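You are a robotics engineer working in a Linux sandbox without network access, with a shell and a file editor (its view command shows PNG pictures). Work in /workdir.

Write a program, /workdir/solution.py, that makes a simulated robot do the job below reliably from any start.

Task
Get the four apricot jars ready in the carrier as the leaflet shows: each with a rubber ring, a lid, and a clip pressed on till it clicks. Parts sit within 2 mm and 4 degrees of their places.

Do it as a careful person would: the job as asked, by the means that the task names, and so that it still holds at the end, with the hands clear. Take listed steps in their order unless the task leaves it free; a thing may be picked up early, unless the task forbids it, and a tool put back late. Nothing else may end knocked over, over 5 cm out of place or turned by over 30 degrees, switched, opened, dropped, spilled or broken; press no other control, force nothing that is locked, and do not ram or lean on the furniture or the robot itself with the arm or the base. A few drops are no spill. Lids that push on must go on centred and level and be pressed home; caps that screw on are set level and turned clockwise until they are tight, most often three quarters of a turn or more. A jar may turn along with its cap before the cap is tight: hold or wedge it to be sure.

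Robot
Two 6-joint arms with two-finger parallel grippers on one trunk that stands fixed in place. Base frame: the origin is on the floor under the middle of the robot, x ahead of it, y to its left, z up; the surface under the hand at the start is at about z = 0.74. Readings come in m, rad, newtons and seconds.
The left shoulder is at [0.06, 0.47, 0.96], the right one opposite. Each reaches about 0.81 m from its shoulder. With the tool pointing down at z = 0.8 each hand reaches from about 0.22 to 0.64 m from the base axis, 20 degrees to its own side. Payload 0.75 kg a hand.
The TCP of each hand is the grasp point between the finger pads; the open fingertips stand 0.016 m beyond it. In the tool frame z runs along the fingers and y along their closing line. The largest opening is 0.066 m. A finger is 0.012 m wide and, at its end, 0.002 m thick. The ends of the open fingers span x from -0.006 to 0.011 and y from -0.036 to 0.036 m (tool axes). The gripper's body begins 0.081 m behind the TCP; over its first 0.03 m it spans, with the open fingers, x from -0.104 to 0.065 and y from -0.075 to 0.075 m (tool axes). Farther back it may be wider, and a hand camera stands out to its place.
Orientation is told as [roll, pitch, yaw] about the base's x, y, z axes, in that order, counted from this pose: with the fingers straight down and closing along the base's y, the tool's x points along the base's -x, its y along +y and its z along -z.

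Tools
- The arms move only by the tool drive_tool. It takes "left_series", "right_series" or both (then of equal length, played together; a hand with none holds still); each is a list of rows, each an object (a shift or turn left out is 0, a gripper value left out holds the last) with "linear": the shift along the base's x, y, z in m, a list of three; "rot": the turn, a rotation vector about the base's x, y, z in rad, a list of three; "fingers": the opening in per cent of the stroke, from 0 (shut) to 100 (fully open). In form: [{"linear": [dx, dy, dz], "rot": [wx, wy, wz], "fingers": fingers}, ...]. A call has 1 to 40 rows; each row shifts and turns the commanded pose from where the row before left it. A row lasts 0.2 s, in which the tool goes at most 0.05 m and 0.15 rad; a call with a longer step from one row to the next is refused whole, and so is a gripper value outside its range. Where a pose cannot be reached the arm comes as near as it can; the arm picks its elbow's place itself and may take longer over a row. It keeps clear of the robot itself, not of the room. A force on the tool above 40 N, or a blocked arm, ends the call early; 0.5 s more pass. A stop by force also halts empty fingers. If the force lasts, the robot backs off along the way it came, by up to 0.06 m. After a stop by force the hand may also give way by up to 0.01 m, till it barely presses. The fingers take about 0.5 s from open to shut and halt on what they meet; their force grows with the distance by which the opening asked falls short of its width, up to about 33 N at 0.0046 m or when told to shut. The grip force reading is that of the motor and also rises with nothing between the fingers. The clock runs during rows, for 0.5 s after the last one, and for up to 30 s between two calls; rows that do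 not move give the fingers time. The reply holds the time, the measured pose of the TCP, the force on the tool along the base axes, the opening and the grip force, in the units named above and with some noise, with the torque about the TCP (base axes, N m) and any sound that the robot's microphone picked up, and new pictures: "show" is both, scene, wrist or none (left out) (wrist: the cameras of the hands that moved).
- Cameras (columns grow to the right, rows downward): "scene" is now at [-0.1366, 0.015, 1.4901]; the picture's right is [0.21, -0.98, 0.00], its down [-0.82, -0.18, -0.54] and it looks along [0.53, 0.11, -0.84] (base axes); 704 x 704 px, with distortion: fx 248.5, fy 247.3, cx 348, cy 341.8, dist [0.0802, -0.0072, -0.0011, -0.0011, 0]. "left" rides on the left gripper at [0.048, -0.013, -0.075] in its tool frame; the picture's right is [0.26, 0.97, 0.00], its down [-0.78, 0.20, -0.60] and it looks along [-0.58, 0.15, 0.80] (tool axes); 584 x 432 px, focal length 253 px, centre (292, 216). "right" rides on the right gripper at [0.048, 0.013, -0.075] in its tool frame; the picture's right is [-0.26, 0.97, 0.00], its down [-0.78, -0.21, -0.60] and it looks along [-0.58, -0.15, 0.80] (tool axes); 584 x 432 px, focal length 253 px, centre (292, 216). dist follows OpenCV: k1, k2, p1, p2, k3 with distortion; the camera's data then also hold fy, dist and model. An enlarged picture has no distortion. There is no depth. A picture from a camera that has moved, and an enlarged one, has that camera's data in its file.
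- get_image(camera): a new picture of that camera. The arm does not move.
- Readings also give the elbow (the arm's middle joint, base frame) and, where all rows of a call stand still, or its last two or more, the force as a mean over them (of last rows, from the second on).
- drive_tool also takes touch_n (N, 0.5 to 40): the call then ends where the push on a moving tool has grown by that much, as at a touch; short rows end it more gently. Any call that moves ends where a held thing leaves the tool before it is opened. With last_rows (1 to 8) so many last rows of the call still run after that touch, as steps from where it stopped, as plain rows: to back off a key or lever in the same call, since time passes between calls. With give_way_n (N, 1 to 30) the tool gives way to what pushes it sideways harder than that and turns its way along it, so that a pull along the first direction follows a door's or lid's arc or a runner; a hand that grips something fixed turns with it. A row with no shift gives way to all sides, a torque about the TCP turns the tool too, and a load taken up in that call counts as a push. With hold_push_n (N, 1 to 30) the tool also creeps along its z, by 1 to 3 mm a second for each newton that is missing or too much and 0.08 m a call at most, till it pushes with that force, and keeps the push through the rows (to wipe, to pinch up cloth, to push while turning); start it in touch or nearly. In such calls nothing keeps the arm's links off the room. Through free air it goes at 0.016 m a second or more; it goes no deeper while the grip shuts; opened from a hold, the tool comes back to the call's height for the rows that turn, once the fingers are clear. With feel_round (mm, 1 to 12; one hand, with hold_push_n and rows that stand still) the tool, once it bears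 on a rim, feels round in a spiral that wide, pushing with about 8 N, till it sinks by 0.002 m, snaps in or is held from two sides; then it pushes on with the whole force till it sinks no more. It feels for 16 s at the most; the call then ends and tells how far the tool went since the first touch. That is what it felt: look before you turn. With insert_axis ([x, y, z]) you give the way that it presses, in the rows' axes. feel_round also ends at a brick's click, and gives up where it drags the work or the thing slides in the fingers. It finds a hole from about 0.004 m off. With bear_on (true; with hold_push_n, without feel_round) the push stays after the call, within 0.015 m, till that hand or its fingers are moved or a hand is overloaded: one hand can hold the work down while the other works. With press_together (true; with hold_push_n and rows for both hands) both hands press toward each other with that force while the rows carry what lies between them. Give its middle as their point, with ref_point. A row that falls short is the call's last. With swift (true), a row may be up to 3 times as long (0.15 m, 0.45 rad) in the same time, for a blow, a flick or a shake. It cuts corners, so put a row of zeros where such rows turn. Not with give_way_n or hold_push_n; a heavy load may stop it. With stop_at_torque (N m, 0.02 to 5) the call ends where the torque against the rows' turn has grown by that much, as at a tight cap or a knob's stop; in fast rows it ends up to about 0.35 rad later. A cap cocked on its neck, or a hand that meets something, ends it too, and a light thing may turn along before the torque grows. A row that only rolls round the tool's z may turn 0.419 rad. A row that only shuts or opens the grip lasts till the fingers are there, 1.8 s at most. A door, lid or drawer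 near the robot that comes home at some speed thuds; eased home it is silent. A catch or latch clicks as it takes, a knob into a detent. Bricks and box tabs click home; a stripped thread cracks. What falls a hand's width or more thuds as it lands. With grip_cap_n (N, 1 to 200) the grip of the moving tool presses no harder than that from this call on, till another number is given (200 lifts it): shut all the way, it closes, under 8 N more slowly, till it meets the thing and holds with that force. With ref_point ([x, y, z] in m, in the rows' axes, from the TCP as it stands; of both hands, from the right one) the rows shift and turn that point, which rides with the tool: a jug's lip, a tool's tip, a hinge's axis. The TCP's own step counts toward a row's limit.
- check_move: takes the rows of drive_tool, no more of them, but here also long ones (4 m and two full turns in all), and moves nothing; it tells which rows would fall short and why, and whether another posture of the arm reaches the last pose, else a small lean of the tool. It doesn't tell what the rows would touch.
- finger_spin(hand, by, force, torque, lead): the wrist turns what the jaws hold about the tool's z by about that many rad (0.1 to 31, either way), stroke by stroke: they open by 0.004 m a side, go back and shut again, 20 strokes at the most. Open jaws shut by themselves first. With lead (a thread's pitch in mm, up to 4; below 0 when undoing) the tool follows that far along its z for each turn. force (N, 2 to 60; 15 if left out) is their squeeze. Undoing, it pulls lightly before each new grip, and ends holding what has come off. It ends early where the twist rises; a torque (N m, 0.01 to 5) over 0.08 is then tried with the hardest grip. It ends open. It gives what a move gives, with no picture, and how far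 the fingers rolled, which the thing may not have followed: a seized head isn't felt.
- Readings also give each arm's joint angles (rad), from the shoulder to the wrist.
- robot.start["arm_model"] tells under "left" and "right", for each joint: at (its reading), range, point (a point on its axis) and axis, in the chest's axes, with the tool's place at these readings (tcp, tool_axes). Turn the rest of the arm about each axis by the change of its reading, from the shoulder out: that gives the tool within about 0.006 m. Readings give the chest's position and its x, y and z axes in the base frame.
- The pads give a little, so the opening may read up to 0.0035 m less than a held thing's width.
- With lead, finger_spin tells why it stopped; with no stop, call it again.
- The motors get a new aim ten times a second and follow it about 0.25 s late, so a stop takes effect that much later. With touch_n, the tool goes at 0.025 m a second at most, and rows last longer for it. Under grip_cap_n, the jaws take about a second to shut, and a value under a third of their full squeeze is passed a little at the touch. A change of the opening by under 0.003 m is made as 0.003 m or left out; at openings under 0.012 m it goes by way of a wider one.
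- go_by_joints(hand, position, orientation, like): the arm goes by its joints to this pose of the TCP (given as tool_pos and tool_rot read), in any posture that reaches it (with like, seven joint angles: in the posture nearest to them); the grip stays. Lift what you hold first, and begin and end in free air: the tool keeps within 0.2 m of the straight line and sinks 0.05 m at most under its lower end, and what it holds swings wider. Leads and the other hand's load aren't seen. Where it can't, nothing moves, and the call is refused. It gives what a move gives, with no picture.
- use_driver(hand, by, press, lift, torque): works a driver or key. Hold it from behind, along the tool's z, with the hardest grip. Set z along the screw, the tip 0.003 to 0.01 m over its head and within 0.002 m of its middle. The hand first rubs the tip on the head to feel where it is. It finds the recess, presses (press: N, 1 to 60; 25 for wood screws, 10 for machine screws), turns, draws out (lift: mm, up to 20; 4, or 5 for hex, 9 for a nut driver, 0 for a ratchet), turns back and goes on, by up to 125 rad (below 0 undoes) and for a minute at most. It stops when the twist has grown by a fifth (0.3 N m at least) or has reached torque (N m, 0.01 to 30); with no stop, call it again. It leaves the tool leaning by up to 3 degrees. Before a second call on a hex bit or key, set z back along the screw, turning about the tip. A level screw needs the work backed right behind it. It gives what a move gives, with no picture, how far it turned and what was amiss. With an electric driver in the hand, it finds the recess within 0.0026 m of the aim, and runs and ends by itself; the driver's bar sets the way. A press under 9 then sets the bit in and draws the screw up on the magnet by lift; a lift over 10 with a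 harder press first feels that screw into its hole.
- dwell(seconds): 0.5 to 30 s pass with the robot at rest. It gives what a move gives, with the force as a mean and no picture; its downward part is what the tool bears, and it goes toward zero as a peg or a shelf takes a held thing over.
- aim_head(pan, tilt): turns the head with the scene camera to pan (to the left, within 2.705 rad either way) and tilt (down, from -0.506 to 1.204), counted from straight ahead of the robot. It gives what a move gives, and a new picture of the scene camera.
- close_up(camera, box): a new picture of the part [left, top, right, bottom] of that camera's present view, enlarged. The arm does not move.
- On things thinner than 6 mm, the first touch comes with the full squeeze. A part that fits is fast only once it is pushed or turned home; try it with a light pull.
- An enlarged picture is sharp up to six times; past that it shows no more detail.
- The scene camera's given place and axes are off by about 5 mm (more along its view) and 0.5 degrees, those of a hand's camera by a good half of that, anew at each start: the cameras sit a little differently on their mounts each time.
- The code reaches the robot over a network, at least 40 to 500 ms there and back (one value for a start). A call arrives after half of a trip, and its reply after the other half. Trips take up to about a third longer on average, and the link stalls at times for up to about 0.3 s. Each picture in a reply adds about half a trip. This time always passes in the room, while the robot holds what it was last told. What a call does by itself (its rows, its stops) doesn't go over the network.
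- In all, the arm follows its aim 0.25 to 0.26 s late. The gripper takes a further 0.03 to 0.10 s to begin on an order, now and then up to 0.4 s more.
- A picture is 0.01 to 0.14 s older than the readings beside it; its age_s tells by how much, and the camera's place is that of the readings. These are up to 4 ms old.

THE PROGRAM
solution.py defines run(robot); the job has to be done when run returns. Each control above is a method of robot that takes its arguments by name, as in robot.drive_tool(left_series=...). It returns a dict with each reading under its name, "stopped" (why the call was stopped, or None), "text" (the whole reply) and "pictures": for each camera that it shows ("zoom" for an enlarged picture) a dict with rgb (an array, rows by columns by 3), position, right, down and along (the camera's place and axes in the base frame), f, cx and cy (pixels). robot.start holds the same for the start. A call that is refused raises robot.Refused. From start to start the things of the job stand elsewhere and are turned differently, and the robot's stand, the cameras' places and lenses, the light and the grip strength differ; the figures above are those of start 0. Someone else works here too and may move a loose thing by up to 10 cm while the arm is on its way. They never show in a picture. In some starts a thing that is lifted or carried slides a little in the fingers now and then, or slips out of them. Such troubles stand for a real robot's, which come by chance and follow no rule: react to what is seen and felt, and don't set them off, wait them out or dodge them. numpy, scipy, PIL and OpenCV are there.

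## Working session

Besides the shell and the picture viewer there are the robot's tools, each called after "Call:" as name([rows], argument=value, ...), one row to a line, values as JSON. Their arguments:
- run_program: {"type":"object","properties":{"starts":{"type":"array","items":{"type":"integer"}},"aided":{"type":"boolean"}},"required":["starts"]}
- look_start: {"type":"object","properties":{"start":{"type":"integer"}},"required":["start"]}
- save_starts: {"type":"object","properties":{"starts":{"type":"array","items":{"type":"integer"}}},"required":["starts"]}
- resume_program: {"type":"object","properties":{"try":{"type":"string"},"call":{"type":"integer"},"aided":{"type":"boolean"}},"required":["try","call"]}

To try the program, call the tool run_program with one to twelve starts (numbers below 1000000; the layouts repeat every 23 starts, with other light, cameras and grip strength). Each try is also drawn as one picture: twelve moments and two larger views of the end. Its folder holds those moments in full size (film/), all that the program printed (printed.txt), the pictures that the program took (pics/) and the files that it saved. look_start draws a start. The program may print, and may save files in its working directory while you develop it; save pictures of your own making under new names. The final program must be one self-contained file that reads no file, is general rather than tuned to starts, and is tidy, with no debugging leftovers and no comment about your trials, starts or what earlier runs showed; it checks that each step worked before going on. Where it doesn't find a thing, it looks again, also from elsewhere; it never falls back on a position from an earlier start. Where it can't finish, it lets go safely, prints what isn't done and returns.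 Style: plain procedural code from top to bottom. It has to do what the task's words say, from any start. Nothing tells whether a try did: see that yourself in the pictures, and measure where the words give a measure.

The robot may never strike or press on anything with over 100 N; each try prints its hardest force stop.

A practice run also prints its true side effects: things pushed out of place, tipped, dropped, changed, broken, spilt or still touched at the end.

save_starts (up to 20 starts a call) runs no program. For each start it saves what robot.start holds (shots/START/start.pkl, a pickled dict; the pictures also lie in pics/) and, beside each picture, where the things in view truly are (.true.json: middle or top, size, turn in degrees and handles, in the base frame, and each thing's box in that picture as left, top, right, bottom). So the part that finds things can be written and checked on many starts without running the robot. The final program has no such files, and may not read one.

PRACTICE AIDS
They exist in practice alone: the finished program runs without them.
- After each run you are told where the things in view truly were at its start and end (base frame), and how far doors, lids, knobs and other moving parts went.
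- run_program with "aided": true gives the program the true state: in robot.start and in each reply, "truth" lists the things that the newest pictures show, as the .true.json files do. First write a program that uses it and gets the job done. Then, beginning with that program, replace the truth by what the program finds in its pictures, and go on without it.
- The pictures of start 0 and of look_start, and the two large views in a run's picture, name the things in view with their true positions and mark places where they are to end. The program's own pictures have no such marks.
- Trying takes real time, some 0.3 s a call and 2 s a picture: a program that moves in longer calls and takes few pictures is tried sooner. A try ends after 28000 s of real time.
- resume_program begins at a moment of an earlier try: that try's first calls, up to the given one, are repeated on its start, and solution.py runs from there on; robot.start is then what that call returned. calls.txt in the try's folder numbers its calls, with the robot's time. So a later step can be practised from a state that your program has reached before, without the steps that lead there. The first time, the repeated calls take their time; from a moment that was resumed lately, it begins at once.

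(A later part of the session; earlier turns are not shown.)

Call:
run_program(starts=[0], aided=true)

```text
start 0: the program ran to its end; ended at 995 s after 615 calls; force stops 0; side effects: none; picture: runs/028_start0/film.png
truly, at the start (base frame, m): jar carrier middle [0.54, 0.025, 0.764], turned -90.0 degrees; apricot jar middle [0.615, 0.225, 0.798], turned -90.0 degrees; rubber ring middle [0.645, -0.14, 0.761], turned -90.0 degrees; tin lid middle [0.694, -0.31, 0.752], turned 29.0 degrees; apricot jar middle [0.622, 0.484, 0.768], turned -4.0 degrees; rubber ring middle [0.645, -0.215, 0.761], turned -90.0 degrees; tin lid middle [0.573, -0.305, 0.754], turned -90.0 degrees; apricot jar middle [0.525, 0.225, 0.798], turned -90.0 degrees; rubber ring middle [0.573, -0.14, 0.761], turned -90.0 degrees; tin lid middle [0.497, -0.305, 0.754], turned -90.0 degrees; apricot jar middle [0.521, 0.347, 0.798], turned -167.0 degrees; rubber ring middle [0.573, -0.215, 0.761], turned -90.0 degrees; tin lid middle [0.497, -0.225, 0.754], turned -90.0 degrees; spring clip middle [0.42, 0.176, 0.753], turned -91.0 degrees; spring clip middle [0.455, 0.26, 0.767], turned -90.0 degrees; spring clip middle [0.439, 0.385, 0.755], turned -113.0 degrees
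truly, at the end (base frame, m): jar carrier middle [0.54, 0.025, 0.764], turned -90.0 degrees; apricot jar middle [0.494, -0.02, 0.806], turned -31.0 degrees; tin lid middle [0.584, 0.07, 0.854], turned 89.0 degrees; apricot jar middle [0.494, 0.069, 0.806], turned -82.0 degrees; tin lid middle [0.585, -0.02, 0.854], turned 15.0 degrees; apricot jar middle [0.585, 0.07, 0.806], turned -16.0 degrees; tin lid middle [0.495, 0.069, 0.854], turned -165.0 degrees; apricot jar middle [0.584, -0.02, 0.806], turned -90.0 degrees; tin lid middle [0.493, -0.021, 0.854], turned 150.0 degrees; spring clip middle [0.42, 0.176, 0.753], turned -91.0 degrees; spring clip middle [0.371, 0.06, 0.746], turned -18.0 degrees; spring clip middle [0.36, -0.073, 0.746], turned -99.0 degrees; spring clip middle [0.584, -0.02, 0.854], turned 90.0 degrees; bottling board middle [0.555, 0.025, 0.756], turned -90.0 degrees
Trying again: the jar is not seen in its pocket
Trying again: the jar is not seen in its pocket
Traceback (most recent call last):
  File "solution.py", line 1681, in run
    try: experiment(robot)
         ~~~~~~~~~~^^^^^^^
  File "solution.py", line 1733, in experiment
    whole(s)
    ~~~~~^^^
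  File "solution.py", line 1726, in whole
    if not bring(s, kind, pocket):
           ~~~~~^^^^^^^^^^^^^^^^^
  File "solution.py", line 1603, in bring
    pick(s, plan)
    ~~~~^^^^^^^^^
  File "solution.py", line 1439, in pick
    approach(s, arm, lifted(plan["tool"], hover), grip["opening"])
    ~~~~~~~~^^^^^^^^^^^^^^^^^^^^^^^^^^^^^^^^^^^^^^^^^^^^^^^^^^^^^^
  File "solution.py", line 1093, in approach
    travel(s, arm, joints_for(arm, clear_above(s, arm, tool, opening)), opening)
    ~~~~~~^^^^^^^^^^^^^^^^^^^^^^^^^^^^^^^^^^^^^^^^^^^^^^^^^^^^^^^^^^^^^^^^^^^^^^
  File "solution.py", line 1057, in travel
    regain_aim(s, arm)
    ~~~~~~~~~~^^^^^^^^
  File "solution.py", line 242, in regain_aim
    command(s, "go_by_joints", hand=arm["hand"], position=tool[:3, 3].tolist(),
    ~~~~~~~^^^^^^^^^^^^^^^^^^^^^^^^^^^^^^^^^^^^^^^^^^^^^^^^^^^^^^^^^^^^^^^^^^^^
  File "solution.py", line 1651, in command
    r = _command(s, name, **kw); DEV["n"] += 1
  File "solution.py", line 178, in command
    reply = getattr(s["robot"], name)(**arguments)
Refused: it found no way there; nothing moved

calls 614 pictures 145 real 1023 s cpu 56 s rss 415 MB
```

```bash
cd /workdir; cut -c1-170 runs/028_start0/notes.txt | grep -v snapshot | head -230
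```

```text
[40] calibrated left 14 [0.9 1.5 1.5]
[69] calibrated right 14 [0.7 0.8 0.8]
[75] see jar 0.73 moved (-0.5 0.3 0.7) err (-0.5 0.4 0.3) tilt 0/0 
[75] PLAN jar 0 @-20,322,49 t0 left (np.int64(8), np.int64(3)) tilt 45 cost 0.5 seat
[78] see jar 0.63 moved (0.4 0.2 -0.2) err (-0.1 0.5 0.1) tilt 0/0 
[81] at grip (0.9 0.0 2.1 -4.1 -8.0 -0.2)
[82] shut F [6. 1. 1.] open 56.9 (0.6 0.5 2.1 -2.4 -7.0 -1.4)
[86] hold jar 0.51 (-1.0 0.7 1.1 -3.7 -5.6 -3.7) err (-0.4 0.8 0.3) tilt 1/0 
[99] at goal (-0.2 -1.2 1.7) (-4.5 -3.3 -3.3) F [ 0.  1. -4.] open 56.9
[104] see jar 0.67 moved (-1.0 -0.6 -0.4) err (0.0 0.4 -0.4) tilt 0/0 
[104] board (-0.2 0.4 0.4 2.8 0.1 -0.0) (0.809322033898305, 191) 
[104] SEAT jar 0 (-0.7 -1.0 -0.6) lean 0.0 turn 0.0  TRUE (-1.0 -1.0 0.0) tilt 0 yaw -92
[110] see jar 0.70 moved (-0.5 0.1 0.8) err (-0.3 0.2 0.4) tilt 0/0 
[110] PLAN jar 1 @-15,200,49 t0 left (np.int64(13), np.int64(15)) tilt 30 cost 0.1 seat
[113] see jar 0.64 moved (0.1 0.2 -0.1) err (-0.2 0.5 0.2) tilt 0/0 
[118] at grip (-0.1 -0.3 2.3 -7.0 -5.4 -7.4)
[119] shut F [ 2. -1. -0.] open 57.2 (-0.0 -0.4 2.2 -6.5 -5.7 -4.8)
[123] hold jar 0.49 (1.8 -0.1 1.9 14.8 18.9 -8.6) err (0.5 0.4 -0.1) tilt 1/0 
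[128] at goal (0.8 -0.6 2.5) (-2.5 -6.0 -1.3) F [-1.  1. -3.] open 57.2
[133] see jar 0.72 moved (-0.7 0.1 -0.4) err (-0.7 0.1 -0.4) tilt 0/0 
[133] board (-0.2 0.6 -0.0 2.4 -1.3 -0.7) (0.7430555555555556, 107) 
[133] SEAT jar 1 (-0.5 -0.5 -0.5) lean 0.0 turn 0.0  TRUE (-0.0 0.0 0.0) tilt 0 yaw -16
[139] see jar 0.79 moved (-0.2 -0.2 0.7) err (-0.1 -0.2 0.0) tilt 0/0 
[139] PLAN jar 2 @75,200,49 t0 left (np.int64(9), np.int64(7)) tilt 30 cost 0.1 seat
[143] see jar 0.81 moved (-0.2 0.7 0.3) err (-0.2 0.5 0.3) tilt 0/0 
[154] at grip (0.1 -0.6 0.4 -1.8 0.2 2.0)
[155] shut F [-6.  1.  0.] open 56.9 (-0.7 -0.2 0.4 -0.4 3.7 -0.6)
[160] hold jar 0.63 (-0.0 0.2 0.4 5.0 2.0 2.9) err (0.3 -0.2 -0.1) tilt 0/0 
[166] at goal (-0.5 0.4 0.4) (3.1 0.4 2.4) F [-5.  6. -4.] open 56.9
[171] see jar 0.71 moved (-1.7 -0.3 -0.6) err (-0.7 -0.3 -0.6) tilt 0/0 
[171] board (0.1 -0.1 -0.4 2.0 -2.4 0.2) (0.7058823529411765, 132) 
[171] SEAT jar 2 (-1.7 -0.1 -0.1) lean 0.0 turn 0.0  TRUE (-1.0 0.0 0.0) tilt 0 yaw -31
[177] see jar 0.62 moved (-0.1 0.7 0.3) err (-0.3 0.6 0.7) tilt 90/90 
[177] PLAN jar 3 @82,460,20 t90 left (np.int64(39), np.int64(6)) tilt 30 cost 1.6 seat
[180] see jar 0.46 moved (0.3 0.1 -0.3) err (-0.0 0.7 0.4) tilt 90/90 
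[183] at grip (-1.4 0.2 -1.1 -1.3 3.4 -1.7)
[184] shut F [ 4.  3. -0.] open 56.5 (-0.8 -0.0 -1.1 -2.3 -0.8 -2.3)
[188] hold jar 0.48 (-0.4 0.5 1.0 1.6 -19.7 2.8) err (-0.1 -0.1 -0.3) tilt 1/1 
[195] at goal (-0.7 0.5 -1.2) (3.0 0.5 -0.7) F [-1.  4. -3.] open 56.5
[200] see jar 0.74 moved (-0.4 1.3 -0.1) err (-0.4 0.3 -0.1) tilt 0/0 
[200] board (0.0 0.1 0.4 0.5 -0.7 0.0) (0.8275862068965517, 72) 
[200] SEAT jar 3 (-0.4 1.2 -0.5) lean 0.0 turn 0.0  TRUE (-0.0 1.0 0.0) tilt 0 yaw -79
[206] see ring 0.87 moved (-1.2 0.2 2.0) err (0.2 -0.1 0.4) tilt 1/0 
[206] PLAN ring 0 @33,-240,12 t1 right (np.int64(15), np.int64(7)) tilt 36 cost 0.4 seat
[209] see ring 0.67 moved (0.1 0.6 -1.1) err (0.3 0.6 -0.7) tilt 0/0 
[216] at grip (0.2 -0.5 -1.2 -0.9 3.7 -4.2)
[217] shut F [-2. -1. -1.] open 2.5 (0.3 -0.8 -1.3 -3.4 4.1 -3.9)
[221] hold ring 0.61 (-0.0 0.6 -1.8 4.4 4.0 -3.3) err (-0.1 -0.2 -0.2) tilt 8/8 
[221] base 0.73 122 (-0.2 0.0 0.5) err (0.0 -0.0 -0.2) tilt 0/0 
[232] at goal (-0.5 -0.4 -2.4) (-3.3 -0.8 1.4) F [ 1.  1. -1.] open 2.5
[237] see ring 0.73 moved (-0.6 0.8 -0.2) err (-0.5 -0.2 -0.8) tilt 0/0 
[237] base 0.72 171 (-0.7 0.9 0.4) err (-0.5 -0.1 -0.3) tilt 0/0 
[237] SEAT ring 0 (-0.0 -0.1 -0.1) lean 0.0 turn 0.0  TRUE (-1.0 0.0 0.4) tilt 0 yaw -119
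[243] see ring 0.85 moved (-1.1 0.3 1.1) err (0.1 0.1 -0.3) tilt 0/0 
[243] PLAN ring 1 @105,-240,12 t0 right (np.int64(20), np.int64(22)) tilt 53 cost 1.4 seat
[246] see ring 0.65 moved (0.3 0.3 -0.3) err (0.5 0.4 -0.6) tilt 1/0 
[252] at grip (-0.2 -0.8 0.2 -1.4 -2.2 -0.8)
[253] shut F [5. 5. 0.] open 3.2 (0.1 0.1 0.1 -0.0 -5.7 2.0)
[257] hold ring 0.59 (1.4 0.9 -2.0 -12.9 23.0 17.1) err (0.1 1.0 -1.8) tilt 7/7 
[257] base 0.72 108 (-0.3 0.1 -0.2) err (-0.8 -0.4 -0.7) tilt 0/0 
[262] at goal (-0.5 1.2 -0.4) (-2.6 -0.7 4.3) F [-0.  1. -1.] open 3.2
[267] see ring 0.74 moved (0.6 -0.6 0.4) err (-0.2 0.0 -0.7) tilt 0/0 
[267] base 0.68 162 (0.1 -0.0 0.3) err (-0.5 -0.5 -0.2) tilt 0/0 
[267] SEAT ring 1 (0.2 -0.4 -0.1) lean 0.0 turn 0.0  TRUE (-0.0 -1.0 0.4) tilt 0 yaw -9
[273] see ring 0.85 moved (-1.4 -0.0 2.0) err (0.1 -0.1 0.3) tilt 1/0 
[273] PLAN ring 2 @33,-165,12 t1 right (np.int64(11), np.int64(5)) tilt 21 cost 0.2 seat
[276] see ring 0.67 moved (-0.1 0.0 -1.1) err (0.0 -0.1 -0.8) tilt 0/0 
[282] at grip (0.6 0.7 1.6 4.8 -4.4 0.1)
[283] shut F [-4. -2. -0.] open 2.5 (0.6 0.5 1.6 2.9 -4.1 -1.7)
[287] hold ring 0.62 (1.8 0.3 1.4 5.4 6.1 -2.2) err (0.1 0.2 -1.2) tilt 8/8 
[287] base 0.66 115 (0.2 -0.2 -0.3) err (-0.6 -0.3 -0.3) tilt 0/0 
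[293] at goal (0.8 -1.4 -2.5) (-0.9 1.7 -3.3) F [ 2.  2. -0.] open 2.5
[298] see ring 0.70 moved (0.1 -0.1 1.7) err (-0.5 -0.5 1.0) tilt 0/0 
[298] base 0.72 172 (0.3 0.0 -0.2) err (-0.5 -0.1 -0.3) tilt 0/0 
[298] SEAT ring 2 (-0.0 -0.4 1.6) lean 0.0 turn 0.0  TRUE (-1.0 0.0 0.4) tilt 0 yaw -165
[304] see ring 0.87 moved (-1.8 0.1 1.6) err (-0.2 0.1 -0.2) tilt 0/0 
[304] PLAN ring 3 @105,-165,12 t0 right (np.int64(14), np.int64(9)) tilt 37 cost 0.5 seat
[307] see ring 0.75 moved (-0.0 -0.1 -0.4) err (-0.2 -0.1 -0.6) tilt 0/0 
[311] at grip (-0.1 0.6 0.1 -0.2 -1.3 1.9)
[312] shut F [-2. -2.  0.] open 2.5 (-0.0 0.6 0.4 3.0 1.2 -3.7)
[316] hold ring 0.71 (0.4 0.3 0.0 -0.5 5.7 0.4) err (0.1 -0.1 -1.0) tilt 8/8 
[316] base 0.74 120 (-0.1 0.3 -0.1) err (-0.5 0.5 -0.5) tilt 0/0 
[329] at goal (-1.2 0.0 -3.0) (-3.8 2.3 3.5) F [6. 7. 0.] open 2.5
[334] see ring 0.71 moved (-0.1 -3.1 1.0) err (-0.6 -0.6 0.1) tilt 0/0 
[334] base 0.64 152 (-0.3 -1.9 0.0) err (0.2 0.3 -0.4) tilt 0/0 
[334] SEAT ring 3 (0.1 -0.9 0.9) lean 0.0 turn 0.0  TRUE (-0.0 -1.0 0.4) tilt 0 yaw -93
[340] see lid 0.83 moved (-0.2 0.4 0.4) err (0.3 0.4 0.2) tilt 0/0 
[340] PLAN lid 0 @33,-330,5 t0 right (np.int64(7), np.int64(20)) tilt 37 cost 0.9 seat
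[343] see lid 0.85 moved (-0.3 0.1 -0.2) err (0.0 0.5 -0.0) tilt 0/0 
[352] at grip (-1.0 -0.5 -1.2 -2.8 3.7 -3.8)
[353] shut F [-2. -1. -0.] open 52.9 (-0.8 -0.4 -1.2 -1.5 4.3 -2.1)
[357] hold lid 0.70 (-1.5 0.5 -0.5 -3.8 -0.2 2.9) err (-0.3 0.9 -0.6) tilt 0/1 
[357] base 0.80 86 (-0.7 1.2 0.2) err (-0.4 0.1 -0.5) tilt 0/0 
[369] at goal (0.8 0.3 0.7) (1.4 -3.0 -0.3) F [8. 6. 0.] open 52.9
[374] see lid 0.96 moved (1.1 0.0 0.5) err (-0.4 0.1 0.2) tilt 0/0 
[374] base 0.58 65 (-1.5 0.9 -0.3) err (-1.3 -0.1 -0.9) tilt 0/0 
[374] SEAT lid 0 (1.9 0.3 1.0) lean 0.0 turn 0.0  TRUE (-0.0 0.0 -0.2) tilt 0 yaw 15
[380] see lid 0.92 moved (1.2 -0.9 -0.5) err (0.1 0.4 -0.2) tilt 15/15 
[380] PLAN lid 1 @154,-335,3 t15 right (np.int64(10), np.int64(17)) tilt 39 cost 1.5 seat
[383] see lid 0.77 moved (0.4 -0.1 -0.1) err (0.5 0.3 -0.3) tilt 15/15 
[387] at grip (-0.2 0.7 -1.3 1.4 2.5 0.5)
[388] shut F [4. 2. 0.] open 51.8 (-0.2 0.3 -0.8 2.1 2.1 -2.3)
[392] hold lid 0.70 (-1.2 0.4 -0.7 -0.9 -2.8 1.2) err (-0.3 0.2 -0.4) tilt 1/0 
[392] base 0.59 88 (-0.3 -0.1 0.1) err (-0.8 -0.7 -0.4) tilt 0/0 
[408] at goal (-0.3 0.7 1.2) (3.1 1.2 1.9) F [ 3.  4. -1.] open 51.8
[413] see lid 0.92 moved (-0.1 0.3 0.3) err (0.1 -0.3 0.1) tilt 0/0 
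[413] base 0.69 73 (-0.0 -0.1 0.2) err (-0.5 -0.7 -0.4) tilt 0/0 
[413] SEAT lid 1 (-0.3 0.3 0.2) lean 0.0 turn 0.0  TRUE (-1.0 0.0 -0.2) tilt 0 yaw 89
[419] see lid 0.90 moved (-0.2 -0.0 0.1) err (0.2 -0.0 0.1) tilt 0/0 
[419] PLAN lid 2 @-43,-250,5 t0 right (np.int64(5), np.int64(10)) tilt 22 cost 0.6 seat
[422] see lid 0.79 moved (0.2 0.4 -0.0) err (0.4 0.4 0.0) tilt 0/0 
[428] at grip (0.5 0.3 -0.4 0.1 -3.2 0.0)
[429] shut F [-3. -2. -1.] open 52.6 (0.2 0.3 -0.2 -0.9 -1.2 -1.0)
[433] hold lid 0.79 (-1.2 0.6 -0.1 -2.6 0.6 1.0) err (-0.3 -0.1 -0.8) tilt 1/1 
[433] base 0.72 81 (-0.0 -0.2 -0.5) err (-0.8 -0.3 -0.6) tilt 0/0 
[451] at goal (-0.7 -0.6 0.8) (-2.2 2.9 0.1) F [-2. -1. -1.] open 52.6
[456] see lid 0.93 moved (0.2 -0.8 0.5) err (-0.5 -0.1 0.2) tilt 0/0 
[456] base 0.50 53 (-1.1 -1.6 0.1) err (-1.8 -1.7 0.0) tilt 0/0 
[456] SEAT lid 2 (1.3 0.6 -0.1) lean 0.0 turn 0.0  TRUE (-1.0 -1.0 -0.2) tilt 0 yaw 150
[462] see lid 0.86 moved (-0.5 0.3 0.6) err (0.3 0.1 0.2) tilt 0/0 
[462] PLAN lid 3 @-43,-330,5 t0 right (np.int64(7), np.int64(8)) tilt 37 cost 0.9 seat
[465] see lid 0.78 moved (-0.1 0.0 -0.3) err (0.1 0.2 -0.1) tilt 0/0 
[470] at grip (0.2 -0.1 1.4 -2.1 -4.3 0.1)
[471] shut F [-3.  0.  1.] open 52.6 (-0.4 0.1 2.1 -0.6 -1.1 2.3)
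[475] hold lid 0.73 (1.0 0.4 1.1 1.7 -0.9 -1.3) err (-0.2 -0.1 -0.2) tilt 1/1 
[475] base 0.74 81 (-0.5 -2.0 0.1) err (0.1 0.2 -0.4) tilt 0/0 
[486] at goal (0.5 -0.3 0.6) (1.3 -3.5 -5.5) F [ 0.  0. -0.] open 52.6
[491] see lid 0.93 moved (0.9 -0.7 0.6) err (0.0 -0.5 0.4) tilt 0/0 
[491] base 0.54 58 (-0.3 -2.2 -0.1) err (0.3 0.0 -0.6) tilt 0/0 
[491] SEAT lid 3 (0.8 -0.5 0.8) lean 0.0 turn 0.0  TRUE (-0.0 -1.0 -0.2) tilt 0 yaw -165
[497] see clip 0.76 moved (0.2 -0.2 -0.4) err ? 
[497] PLAN clip 0 @-179,-218,-4 t90 right (np.int64(29), np.int64(0)) tilt 38 cost 1.2 seat
[500] see clip 0.79 moved (0.2 0.2 0.1) err ? 
[507] at grip (0.3 0.7 2.0 2.0 -2.0 1.7)
[508] shut F [1. 3. 0.] open 61.2 (0.1 0.6 2.2 2.0 -1.3 0.7)
[512] hold clip 0.65 (0.3 0.3 2.3 -0.6 3.0 -6.0) err ? 
[512] base 0.62 66 (-0.9 1.0 0.1) err (-0.6 -0.0 -0.5) tilt 0/0 
[523] at goal (-0.1 -0.7 -0.1) (-1.8 3.8 0.8) F [-4. -7. -0.] open 61.2
[527] TEXT heard: snap
[527] press 14 (-0.3 -1.4 -0.8) F [ 4.  4. 13.] open 61.2
[532] see clip 0.67 moved (0.2 -0.1 0.3) err ? 
[532] base 0.51 55 (-0.6 0.9 -0.3) err (-0.3 -0.2 -0.9) tilt 0/0 
[532] SEAT clip 0 (-0.0 0.0 0.7) lean 0.4 turn 0.1 snap TRUE ?
[538] see clip 0.71 moved (-1.7 -0.8 2.5) err (0.1 0.1 -0.2) tilt 0/0 
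[538] PLAN clip 1 @-85,235,17 t0 left (np.int64(9), np.int64(1)) tilt 30 cost 3.3 seat
[541] see clip 0.75 moved (0.0 0.1 -0.1) err (0.2 0.2 -0.3) tilt 0/0 
[544] at grip (-0.8 0.5 -2.2 5.2 5.0 0.1)
[545] shut F [-5.  1.  1.] open 61.2 (-0.4 0.3 -1.5 3.5 4.0 -1.9)
[549] hold clip 0.57 (0.4 0.7 -1.7 -5.1 -9.5 -2.0) err (-0.5 -0.2 -0.6) tilt 1/1 
[549] base 0.00 0 (0.0 0.0 0.0) err (-0.5 -0.5 -0.5) tilt 0/0 
[549] PRINT Trying again: the jar is not seen in its pocket
[551] TEXT left hand out of reach, approached as far as the arm can: row 39 (row 39: joint 2 at its end (1 is at the shoulder); short by 0.022 m and 0.14 rad)
[554] hold clip 0.64 (-0.2 0.0 0.5 9.5 -1.6 2.9) err (-0.2 1.1 -1.0) tilt 77/77 
[554] COST INF
[563] TEXT left hand out of reach, approached as far as the arm can: row 9 (row 9: joint 2 at its end (1 is at the shoulder); short by 0.005 m and 0.035 rad)
[572] at goal (-21.8 81.1 34.4) (-222.5 -66.0 -119.8) F [-6. 13.  2.] open 61.2
[581] gone clip @-180,-28,-3 t90 0.0037784456848432807
[581] found clip @70,-179,25 t10 0.68
[583] see clip 0.72 moved (0.3 0.7 -0.3) err (0.1 0.8 -0.2) tilt 90/90 
[583] PLAN clip 1 @-101,361,6 t90 left (np.int64(14), np.int64(1)) tilt 45 cost 6.2 seat
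[586] see clip 0.71 moved (0.4 -0.4 0.3) err (0.5 0.4 0.1) tilt 90/90 
[592] at grip (-0.3 -0.5 0.7 -2.1 -1.3 -0.2)
[593] shut F [-1. -0.  0.] open 61.2 (-0.2 -1.1 0.9 -1.1 -2.4 -4.5)
[597] hold clip 0.66 (-0.5 0.7 0.0 -1.1 -10.5 0.2) err (0.1 -0.1 -0.4) tilt 1/1 
[597] base 0.64 18 (0.2 -0.3 0.6) err (-0.3 -0.8 0.1) tilt 0/0 
[597] PRINT Trying again: the jar is not seen in its pocket
[601] hold clip 0.64 (0.9 0.0 1.5 15.3 21.2 0.8) err (0.7 -0.4 -0.8) tilt 91/91 
[604] at goal (-0.2 0.3 0.5) (2.8 -1.3 -1.9) F [ 0.  3. -0.] open 61.2
[613] TEXT left hand out of reach, approached as far as the arm can: row 26 (row 26: the arm would meet the robot's body; short by 0.014 m and 0.052 rad)
[614] see clip 0.53 moved (0.5 0.8 0.2) err (0.1 0.4 0.6) tilt 94/90 
[614] PLAN clip 1 @-179,-98,-2 t94 left (np.int64(8), np.int64(1)) tilt 49 cost 3.7 seat
[614] PRINT Traceback (most recent call last):
  File "solution.py", line 1681, in run
    try: experiment(robot)
         ~~~~~~~~~~^^^^^^^
  File "solution.py", line 1733, in experiment
    whole(s)
    ~~~~~^^^
  File "solution.py", line 1726, in whole
    if not bring(s, kind, pocket):
           ~~~~~^^^^^^^^^^^^^^^^^
  File "solution.py", line 1603, in bring
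    pick(s, plan)
    ~~~~^^^^^^^^^
  File "solution.py", line 1439, in pick
    approach(s, arm, lifted(plan["tool"], hover), grip["opening"])
    ~~~~~~~~^^^^^^^^^^^^^^^^^^^^^^^^^^^^^^^^^^^^^^^^^^^^^^^^^^^^^^
  File "solution.py", line 1093, in approach
    travel(s, arm, joints_for(arm, clear_above(s, arm, tool, opening)), opening)
    ~~~~~~^^^^^^^^^^^^^^^^^^^^^^^^^^^^^^^^^^^^^^^^^^^^^^^^^^^^^^^^^^^^^^^^^^^^^^
  File "solution.py", line 1057, in travel
    regain_aim(s, arm)
    ~~~~~~~~~~^^^^^^^^
  File "solution.py", line 242, in regain_aim
    command(s, "go_by_joints", hand=arm["hand"], position=tool[:3, 3].tolist(),
    ~~~~~~~^^^^^^^^^^^^^^^^^^^^^^^^^^^^^^^^^^^^^^^^^^^^^^^^^^^^^^^^^^^^^^^^^^^^
            orientation=Rotation.from_matrix((tool @ DOWN)[:3, :3]).as_euler("xyz").tolist(),
            ^^^^^^^^^^^^^^^^^^^^^^^^^^^^^^^^^^^^^^^^^^^^^^^^^^^^^^^^^^^^^^^^^^^^^^^^^^^^^^^^^
            like=np.insert(aim * JOINT_SIGNS[arm["hand"]], 2, 0).tolist())
            ^^^^^^^^^^^^^^^^^^^^^^^^^^^^^^^^^^^^^^^^^^^^^^^^^^^^^^^^^^^^^^
  File "solution.py", line 1651, in command
    r = _command(s, name, **kw); DEV["n"] += 1
  File "solution.py", line 178, in command
    reply = getattr(s["robot"], name)(**arguments)
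           ~~~~~~~~~~~~^^
Refused: it found no way there; nothing moved

[614] PRINT calls 614 pictures 145 real 1023 s cpu 56 s rss 415 MB
```

View /workdir/runs/028_start0/film.png

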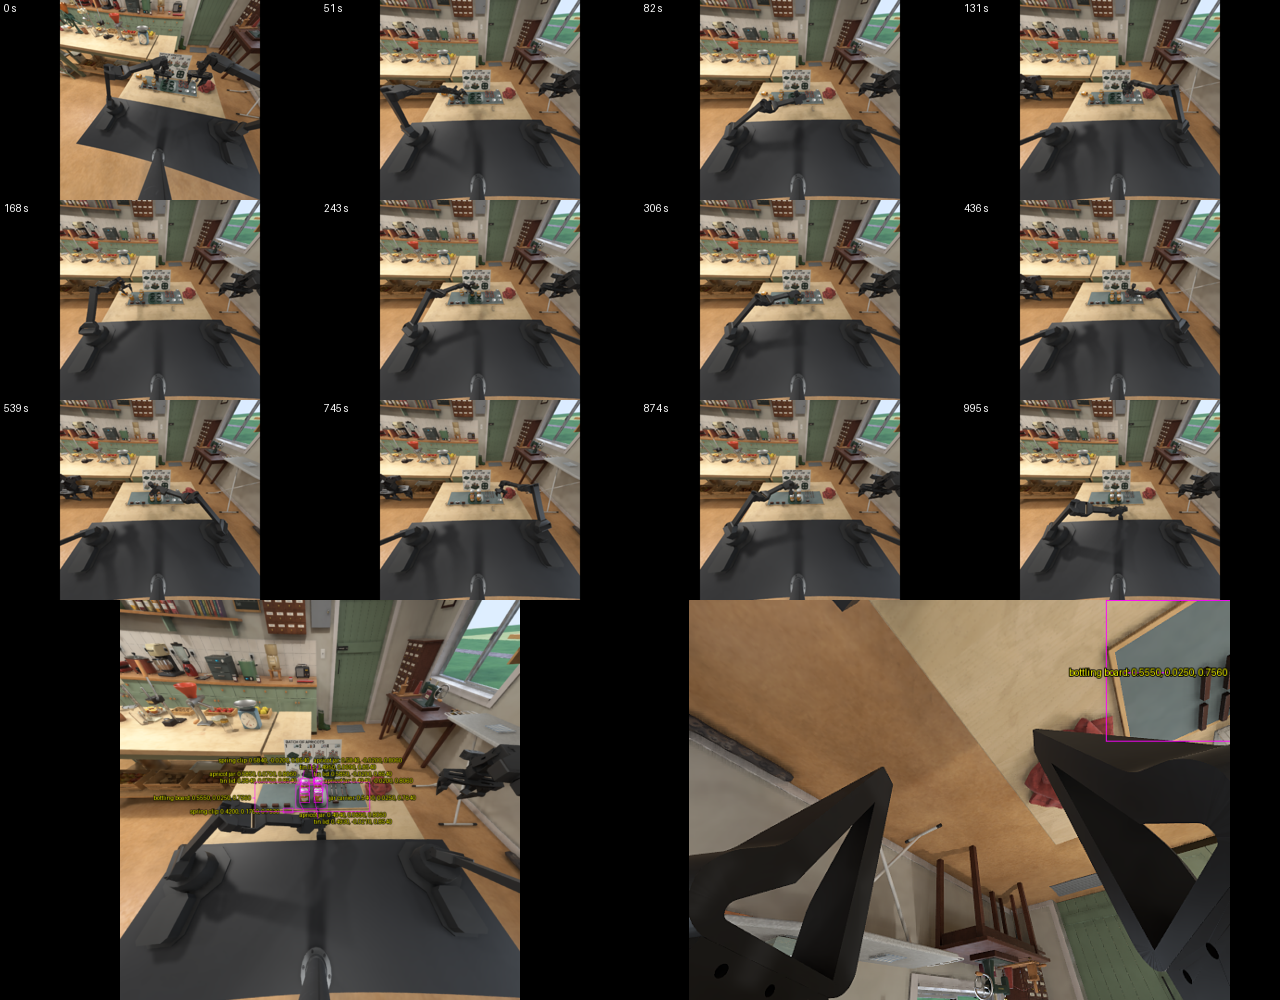

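```bash
cd /workdir; wc -l src/*.py dev/*.py; cat dev/mk.sh; cat src/a_*.py src/b_*.py src/c_*.py
```

```text
    79 src/a_head.py
    79 src/b_arm.py
   127 src/c_motion.py
   290 src/d_pictures.py
   184 src/e_shapes.py
   270 src/f_scene.py
   160 src/g_travel.py
   143 src/h_plan.py
   304 src/i_work.py
   105 dev/base0.py
    14 dev/c1.py
    44 dev/c2.py
    21 dev/c3.py
    34 dev/c4.py
    15 dev/c5.py
    85 dev/devlog.py
    17 dev/dims.py
    21 dev/e1.py
    21 dev/e2.py
    10 dev/e3.py
    14 dev/e4.py
    33 dev/e5.py
    18 dev/e6.py
   104 dev/edge0.py
     9 dev/full.py
    11 dev/jl.py
    23 dev/k1.py
    20 dev/kin0.py
    38 dev/lib.py
    24 dev/m1.py
    23 dev/mkdata.py
    13 dev/mont.py
    25 dev/tools.py
     7 dev/x1.py
    42 dev/x2.py
    46 dev/x3.py
    53 dev/x4.py
    33 dev/x5.py
    18 dev/x6.py
    10 dev/x7.py
     3 dev/y1.py
  2590 total
#!/bin/bash
cd /workdir; cat src/[a-z]_*.py dev/devlog.py "${@/#/dev/}" > solution.py; python3 -m py_compile solution.py && rm -rf __pycache__
"""Gets four apricot jars ready in their carrier: jars, then rings, lids and clips.

The board under the carrier is found in the scene camera, and both arms are calibrated against it
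with their own cameras. Each part is then found, measured from close by, carried (by way of the
table where one grip cannot do it), set in its place and checked there.

Lengths are in metres and angles in radians. A pose is a 4 x 4 matrix, and most helpers take stacks
of poses. The dict `s` carries the robot and all that is known about the scene.
"""
import cv2
import numpy as np
from scipy.spatial.transform import Rotation

X, Y, Z = np.eye(3)
DEG = np.pi / 180
HANDS = ("left", "right")
cv2.setNumThreads(1)


# ---------------------------------------------------------------- geometry

def unit(v):
    return v / np.linalg.norm(v, axis=-1, keepdims=True)


def shift(x=0.0, y=0.0, z=0.0):
    x, y, z = np.broadcast_arrays(x, y, z)
    pose = np.tile(np.eye(4), x.shape + (1, 1))
    pose[..., :3, 3] = np.stack([x, y, z], -1)
    return pose


def spin(axis, angle):
    """The turn about coordinate axis 0, 1 or 2."""
    i, j = (axis + 1) % 3, (axis + 2) % 3
    pose = np.tile(np.eye(4), np.shape(angle) + (1, 1))
    pose[..., i, i] = pose[..., j, j] = np.cos(angle)
    pose[..., j, i] = np.sin(angle)
    pose[..., i, j] = -np.sin(angle)
    return pose


def pose_of(six):
    """The pose for a shift and a rotation vector."""
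    pose = shift(*six[:3])
    pose[:3, :3] = Rotation.from_rotvec(six[3:]).as_matrix()
    return pose


def nudged(pose, six):
    """The pose shifted, and turned about its own origin, along the outer axes."""
    out = pose.copy()
    out[:3, 3] += six[:3]
    out[:3, :3] = Rotation.from_rotvec(six[3:]).as_matrix() @ pose[:3, :3]
    return out


def gap(start, end):
    """The nudge that takes one pose to another."""
    return np.r_[end[:3, 3] - start[:3, 3], Rotation.from_matrix(end[:3, :3] @ start[:3, :3].T).as_rotvec()]


def inv(pose):
    return np.linalg.inv(pose)


def carry(pose, points):
    return points @ np.swapaxes(pose[..., :3, :3], -1, -2) + pose[..., None, :3, 3]


def grid(*axes):
    """Every combination of the values, as one flat array for each axis."""
    return [a.ravel() for a in np.meshgrid(*axes, indexing="ij")]


def jacobian(function, x, step=1e-5):
    value = function(x)
    return value, np.stack([(function(x + step * e) - value) / step for e in np.eye(len(x))], -1)


# ---------------------------------------------------------------- the arms

SHOULDER = {"left": np.array([0.06, 0.47, 0.96]), "right": np.array([0.06, -0.47, 0.96])}
JOINT_SIGNS = {"left": np.array([-1, 1, 1, -1, 1, -1]), "right": np.ones(6)}
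UPPER_ARM, ELBOW_OFFSET, FOREARM, HAND_LENGTH, LONGEST_SPAN = 0.3, 0.05955, 0.3, 0.1997, 0.6025
JOINT_LOW = np.array([-2.0, -1.5, 0.42, -2.8, 0.28, -2.95])
JOINT_HIGH = np.array([2.0, 1.2, 2.75, 2.8, 1.95, 2.95])
DOWN = spin(1, np.pi)
STROKE = 0.066

# An arm's errors: joint offsets, the camera's mount and the arm's foot, with their likely sizes.
ERROR_SIZES = np.r_[[0.02] * 3, [0.04] * 3, [0.003] * 3, [0.005] * 3, [0.01] * 3, [0.012] * 3]


def links(hand, q):
    """Poses of the forearm (at the elbow) and of the tool for joint angles q."""
    q = np.moveaxis(q, -1, 0)
    upper = shift(*SHOULDER[hand]) @ spin(2, q[0]) @ spin(1, q[1])
    fore = upper @ shift(ELBOW_OFFSET, 0, UPPER_ARM) @ spin(1, q[2] - np.pi / 2)
    wrist = fore @ shift(FOREARM) @ spin(0, q[3]) @ spin(1, q[4]) @ spin(0, q[5])
    return fore, wrist @ shift(HAND_LENGTH) @ spin(1, np.pi / 2)


def solve_joints(hand, tool):
    """Joint angles, elbow up and wrist bent forward, that put the tool at a pose, or as near as they can."""
    wrist = tool[..., :3, 3] - HAND_LENGTH * tool[..., :3, 2] - SHOULDER[hand]
    upper, span = np.hypot(ELBOW_OFFSET, UPPER_ARM), np.linalg.norm(wrist, axis=-1)
    waist, rise = np.arctan2(wrist[..., 1], wrist[..., 0]), np.arcsin(wrist[..., 2] / span)
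    span = np.minimum(span, LONGEST_SPAN)
    rise = rise + np.arccos(np.clip((upper ** 2 + span ** 2 - FOREARM ** 2) / (2 * upper * span), -1, 1))
    bend = np.arccos(np.clip((span ** 2 - upper ** 2 - FOREARM ** 2) / (2 * upper * FOREARM), -1, 1))
    shoulder = np.arctan2(UPPER_ARM, ELBOW_OFFSET) - rise
    m = spin(1, rise - bend) @ spin(2, -waist) @ tool @ spin(1, -np.pi / 2)
    return np.stack([waist, shoulder, bend - rise - shoulder + np.pi / 2, np.arctan2(m[..., 1, 0], -m[..., 2, 0]),
                     np.arccos(np.clip(m[..., 0, 0], -1, 1)), np.arctan2(m[..., 0, 1], m[..., 0, 2])], -1)


def joint_room(q):
    """How far the nearest joint is from the end of its useful range; negative outside."""
    return np.minimum(q - JOINT_LOW, JOINT_HIGH - q).min(-1)


def foot(hand, errors):
    return shift(*SHOULDER[hand]) @ pose_of(errors[12:]) @ shift(*-SHOULDER[hand])


def tool_at(arm, q, errors=None):
    """Where the tool truly is when the motors read q."""
    errors = arm["errors"] if errors is None else errors
    return foot(arm["hand"], errors) @ links(arm["hand"], q + errors[:6])[1]


def joints_for(arm, tool):
    """What the motors must read for the tool to be truly at a pose."""
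    return solve_joints(arm["hand"], inv(foot(arm["hand"], arm["errors"])) @ tool) - arm["errors"][:6]


def mount(arm, errors=None):
    """The camera's true pose in the tool's frame."""
    return nudged(arm["mount"], (arm["errors"] if errors is None else errors)[6:12])


def leaning(point, azimuth, tilt, roll=0.0):
    """Tool poses at a point, with the fingers leaning from straight down toward an azimuth."""
    return shift(*point) @ spin(2, azimuth) @ spin(1, -tilt) @ DOWN @ spin(2, roll)


def bearing(hand, point):
    return np.arctan2(point[1] - SHOULDER[hand][1], point[0] - SHOULDER[hand][0])


def new_arm(start, hand):
    model = start["arm_model"][hand]
    tool = shift(*(np.array(model["tcp"]) + [0, 0, SHOULDER[hand][2]]))
    tool[:3, :3] = Rotation.from_matrix(np.transpose(model["tool_axes"])).as_matrix()
    return {"hand": hand, "mount": inv(tool) @ stated_pose(start["pictures"][hand]), "errors": np.zeros(18),
            "doubt": 0.03, "load": None, "lost": True, "trim": np.zeros(6), "push": 0.0, "push_at": np.zeros(3)}


# ---------------------------------------------------------------- motion
#
# The joints give under the arm's weight and stick by friction, so every move aims off for both. What
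# is still missed goes into the arm's trim.

SAG = np.array([0, 0.039, 0.027, 0.09, 0.06, 0])
STICK = np.array([0.0024, 0, 0.0055, 0.002, 0.003, 0.002])
STICK_BY_LOAD = np.array([0, 0.03, 0, 0, 0, 0])
STIFFNESS = np.array([75, 270, 210, 45, 110, 10])
LEAST_STEP = np.array([0.0005, 0.0005, 0.001, 0.002, 0.002, 0.004])


class Mishap(Exception):
    """A step did not go as planned."""


def command(s, name, **arguments):
    """Calls the robot and takes its readings over."""
    reply = getattr(s["robot"], name)(**arguments)
    take_readings(s, reply)
    s["heard"] += reply.get("heard") or ""
    return reply


def take_readings(s, reply):
    """The joint readings are coarse, so they are sharpened with the reading of the tool's place."""
    for hand in HANDS:
        if hand + "_tool_pos" in reply:
            q = np.delete(reply[hand + "_joint angles"], 2) * JOINT_SIGNS[hand]
            place, slope = jacobian(lambda x: links(hand, x)[1][:3, 3], q)
            miss = np.array(reply[hand + "_tool_pos"]) - place
            s[hand].update(q=q + slope.T @ np.linalg.solve(slope @ slope.T + 0.03 * np.eye(3), miss),
                           opening=reply[hand + "_opening"], force=np.array(reply[hand + "_wrist_force"]))


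def tool_now(arm):
    return tool_at(arm, arm["q"])


def resting_aim(arm, q):
    """The aim at which the joints rest at q with no help from friction, and how far friction holds them."""
    tools = links(arm["hand"], q + np.vstack([np.zeros(6), 1e-5 * np.eye(6)]))[1]
    heights = carry(tools, np.array([[-0.04, 0, -0.11], arm["push_at"]]))[..., 2]
    own, outer = (heights[0] - heights[1:]).T / 1e-5
    return q - SAG * own + arm["push"] * outer / STIFFNESS + arm["trim"], STICK + STICK_BY_LOAD * np.abs(own)


def rows_along(hand, aims, pace):
    """Rows that take the commanded pose through joint aims, on straight lines in joint space."""
    rows = []
    for start, end in zip(aims, aims[1:]):
        count = max(1, int(np.ceil(np.abs(end - start).max() / (0.16 * pace))))
        while True:
            poses = links(hand, np.linspace(start, end, count + 1))[1]
            steps = np.array([gap(a, b) for a, b in zip(poses, poses[1:])])
            over = max(np.linalg.norm(steps[:, :3], axis=1).max() / (0.045 * pace),
                       np.linalg.norm(steps[:, 3:], axis=1).max() / (0.145 * min(1, 1.5 * pace)))
            if over <= 1:
                break
            count = int(np.ceil(count * over))
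        rows += [{"linear": step[:3].tolist(), "rot": step[3:].tolist()} for step in steps]
    return rows


def drive(s, arm, aims, pace=1.0, fingers=None):
    """Sends joint aims as rows. After a stop or a shortfall the commanded pose is unsure."""
    rows = rows_along(arm["hand"], [arm["aim"], *aims], pace)
    if fingers is not None:
        rows[0]["fingers"] = float(np.clip(100 * fingers / STROKE, 0, 100))
    arm["aim"] = aims[-1]
    for first in range(0, len(rows), 40):
        reply = command(s, "drive_tool", **{arm["hand"] + "_series": rows[first:first + 40]})
        arm["lost"] |= bool(reply["stopped"]) or "out of reach" in reply["text"]
        if reply["stopped"]:
            arm["aim"] = arm["q"]
            raise Mishap(reply["stopped"])


def regain_aim(s, arm):
    """Makes the commanded pose known again, by giving the arm's place in free air as a goal."""
    aim = resting_aim(arm, arm["q"])[0]
    tool = links(arm["hand"], aim)[1]
    command(s, "go_by_joints", hand=arm["hand"], position=tool[:3, 3].tolist(),
            orientation=Rotation.from_matrix((tool @ DOWN)[:3, :3]).as_euler("xyz").tolist(),
            like=np.insert(aim * JOINT_SIGNS[arm["hand"]], 2, 0).tolist())
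    arm.update(aim=aim, lost=False)


def move(s, arm, path, pace=1.0, free=True, fingers=None):
    """Moves through joint readings. The aim is eased back at the end, so that the arm does not creep."""
    aims, before = [], arm["q"]
    for q in path:
        rest, stick = resting_aim(arm, q)
        aims.append(rest + stick * np.clip((q - before) / LEAST_STEP, -1, 1))
        before = q
    drive(s, arm, aims + [aims[-1], rest], pace, fingers)
    if free:
        arm["trim"] = np.clip(arm["trim"] + 0.5 * np.clip(path[-1] - arm["q"], -0.008, 0.008), -0.03, 0.03)


def glide(s, arm, tool, pace=0.4, **options):
    """Moves the tool to a pose on a straight line."""
    start = tool_now(arm)
    way = gap(start, tool)
    count = int(max(np.linalg.norm(way[:3]) / (0.035 * pace), np.linalg.norm(way[3:]) / 0.1)) + 1
    move(s, arm, joints_for(arm, np.array([nudged(start, way * k / count) for k in range(1, count + 1)])), pace, **options)


def settle(s, arm, tool, point, across, upright=0.0015, tries=8):
    """Corrects in free air until a point of the tool's frame is where it should be, across and upright."""
    for _ in range(tries):
        miss = carry(tool_now(arm), point)[0] - carry(tool, point)[0]
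        if np.hypot(*miss[:2]) < across and abs(miss[2]) < upright:
            return
        move(s, arm, [joints_for(arm, tool)])


def bear_down(s, arm, q, force):
    """Holds a posture while pressing down with a force, or bearing one where it is negative."""
    arm["push"] = force
    drive(s, arm, [resting_aim(arm, q)[0]] * 2, 0.2)


def set_fingers(s, arm, opening):
    rows = [{"fingers": float(np.clip(100 * opening / STROKE, 0, 100))}, {"linear": [0, 0, 0]}]
    command(s, "drive_tool", **{arm["hand"] + "_series": rows})
```

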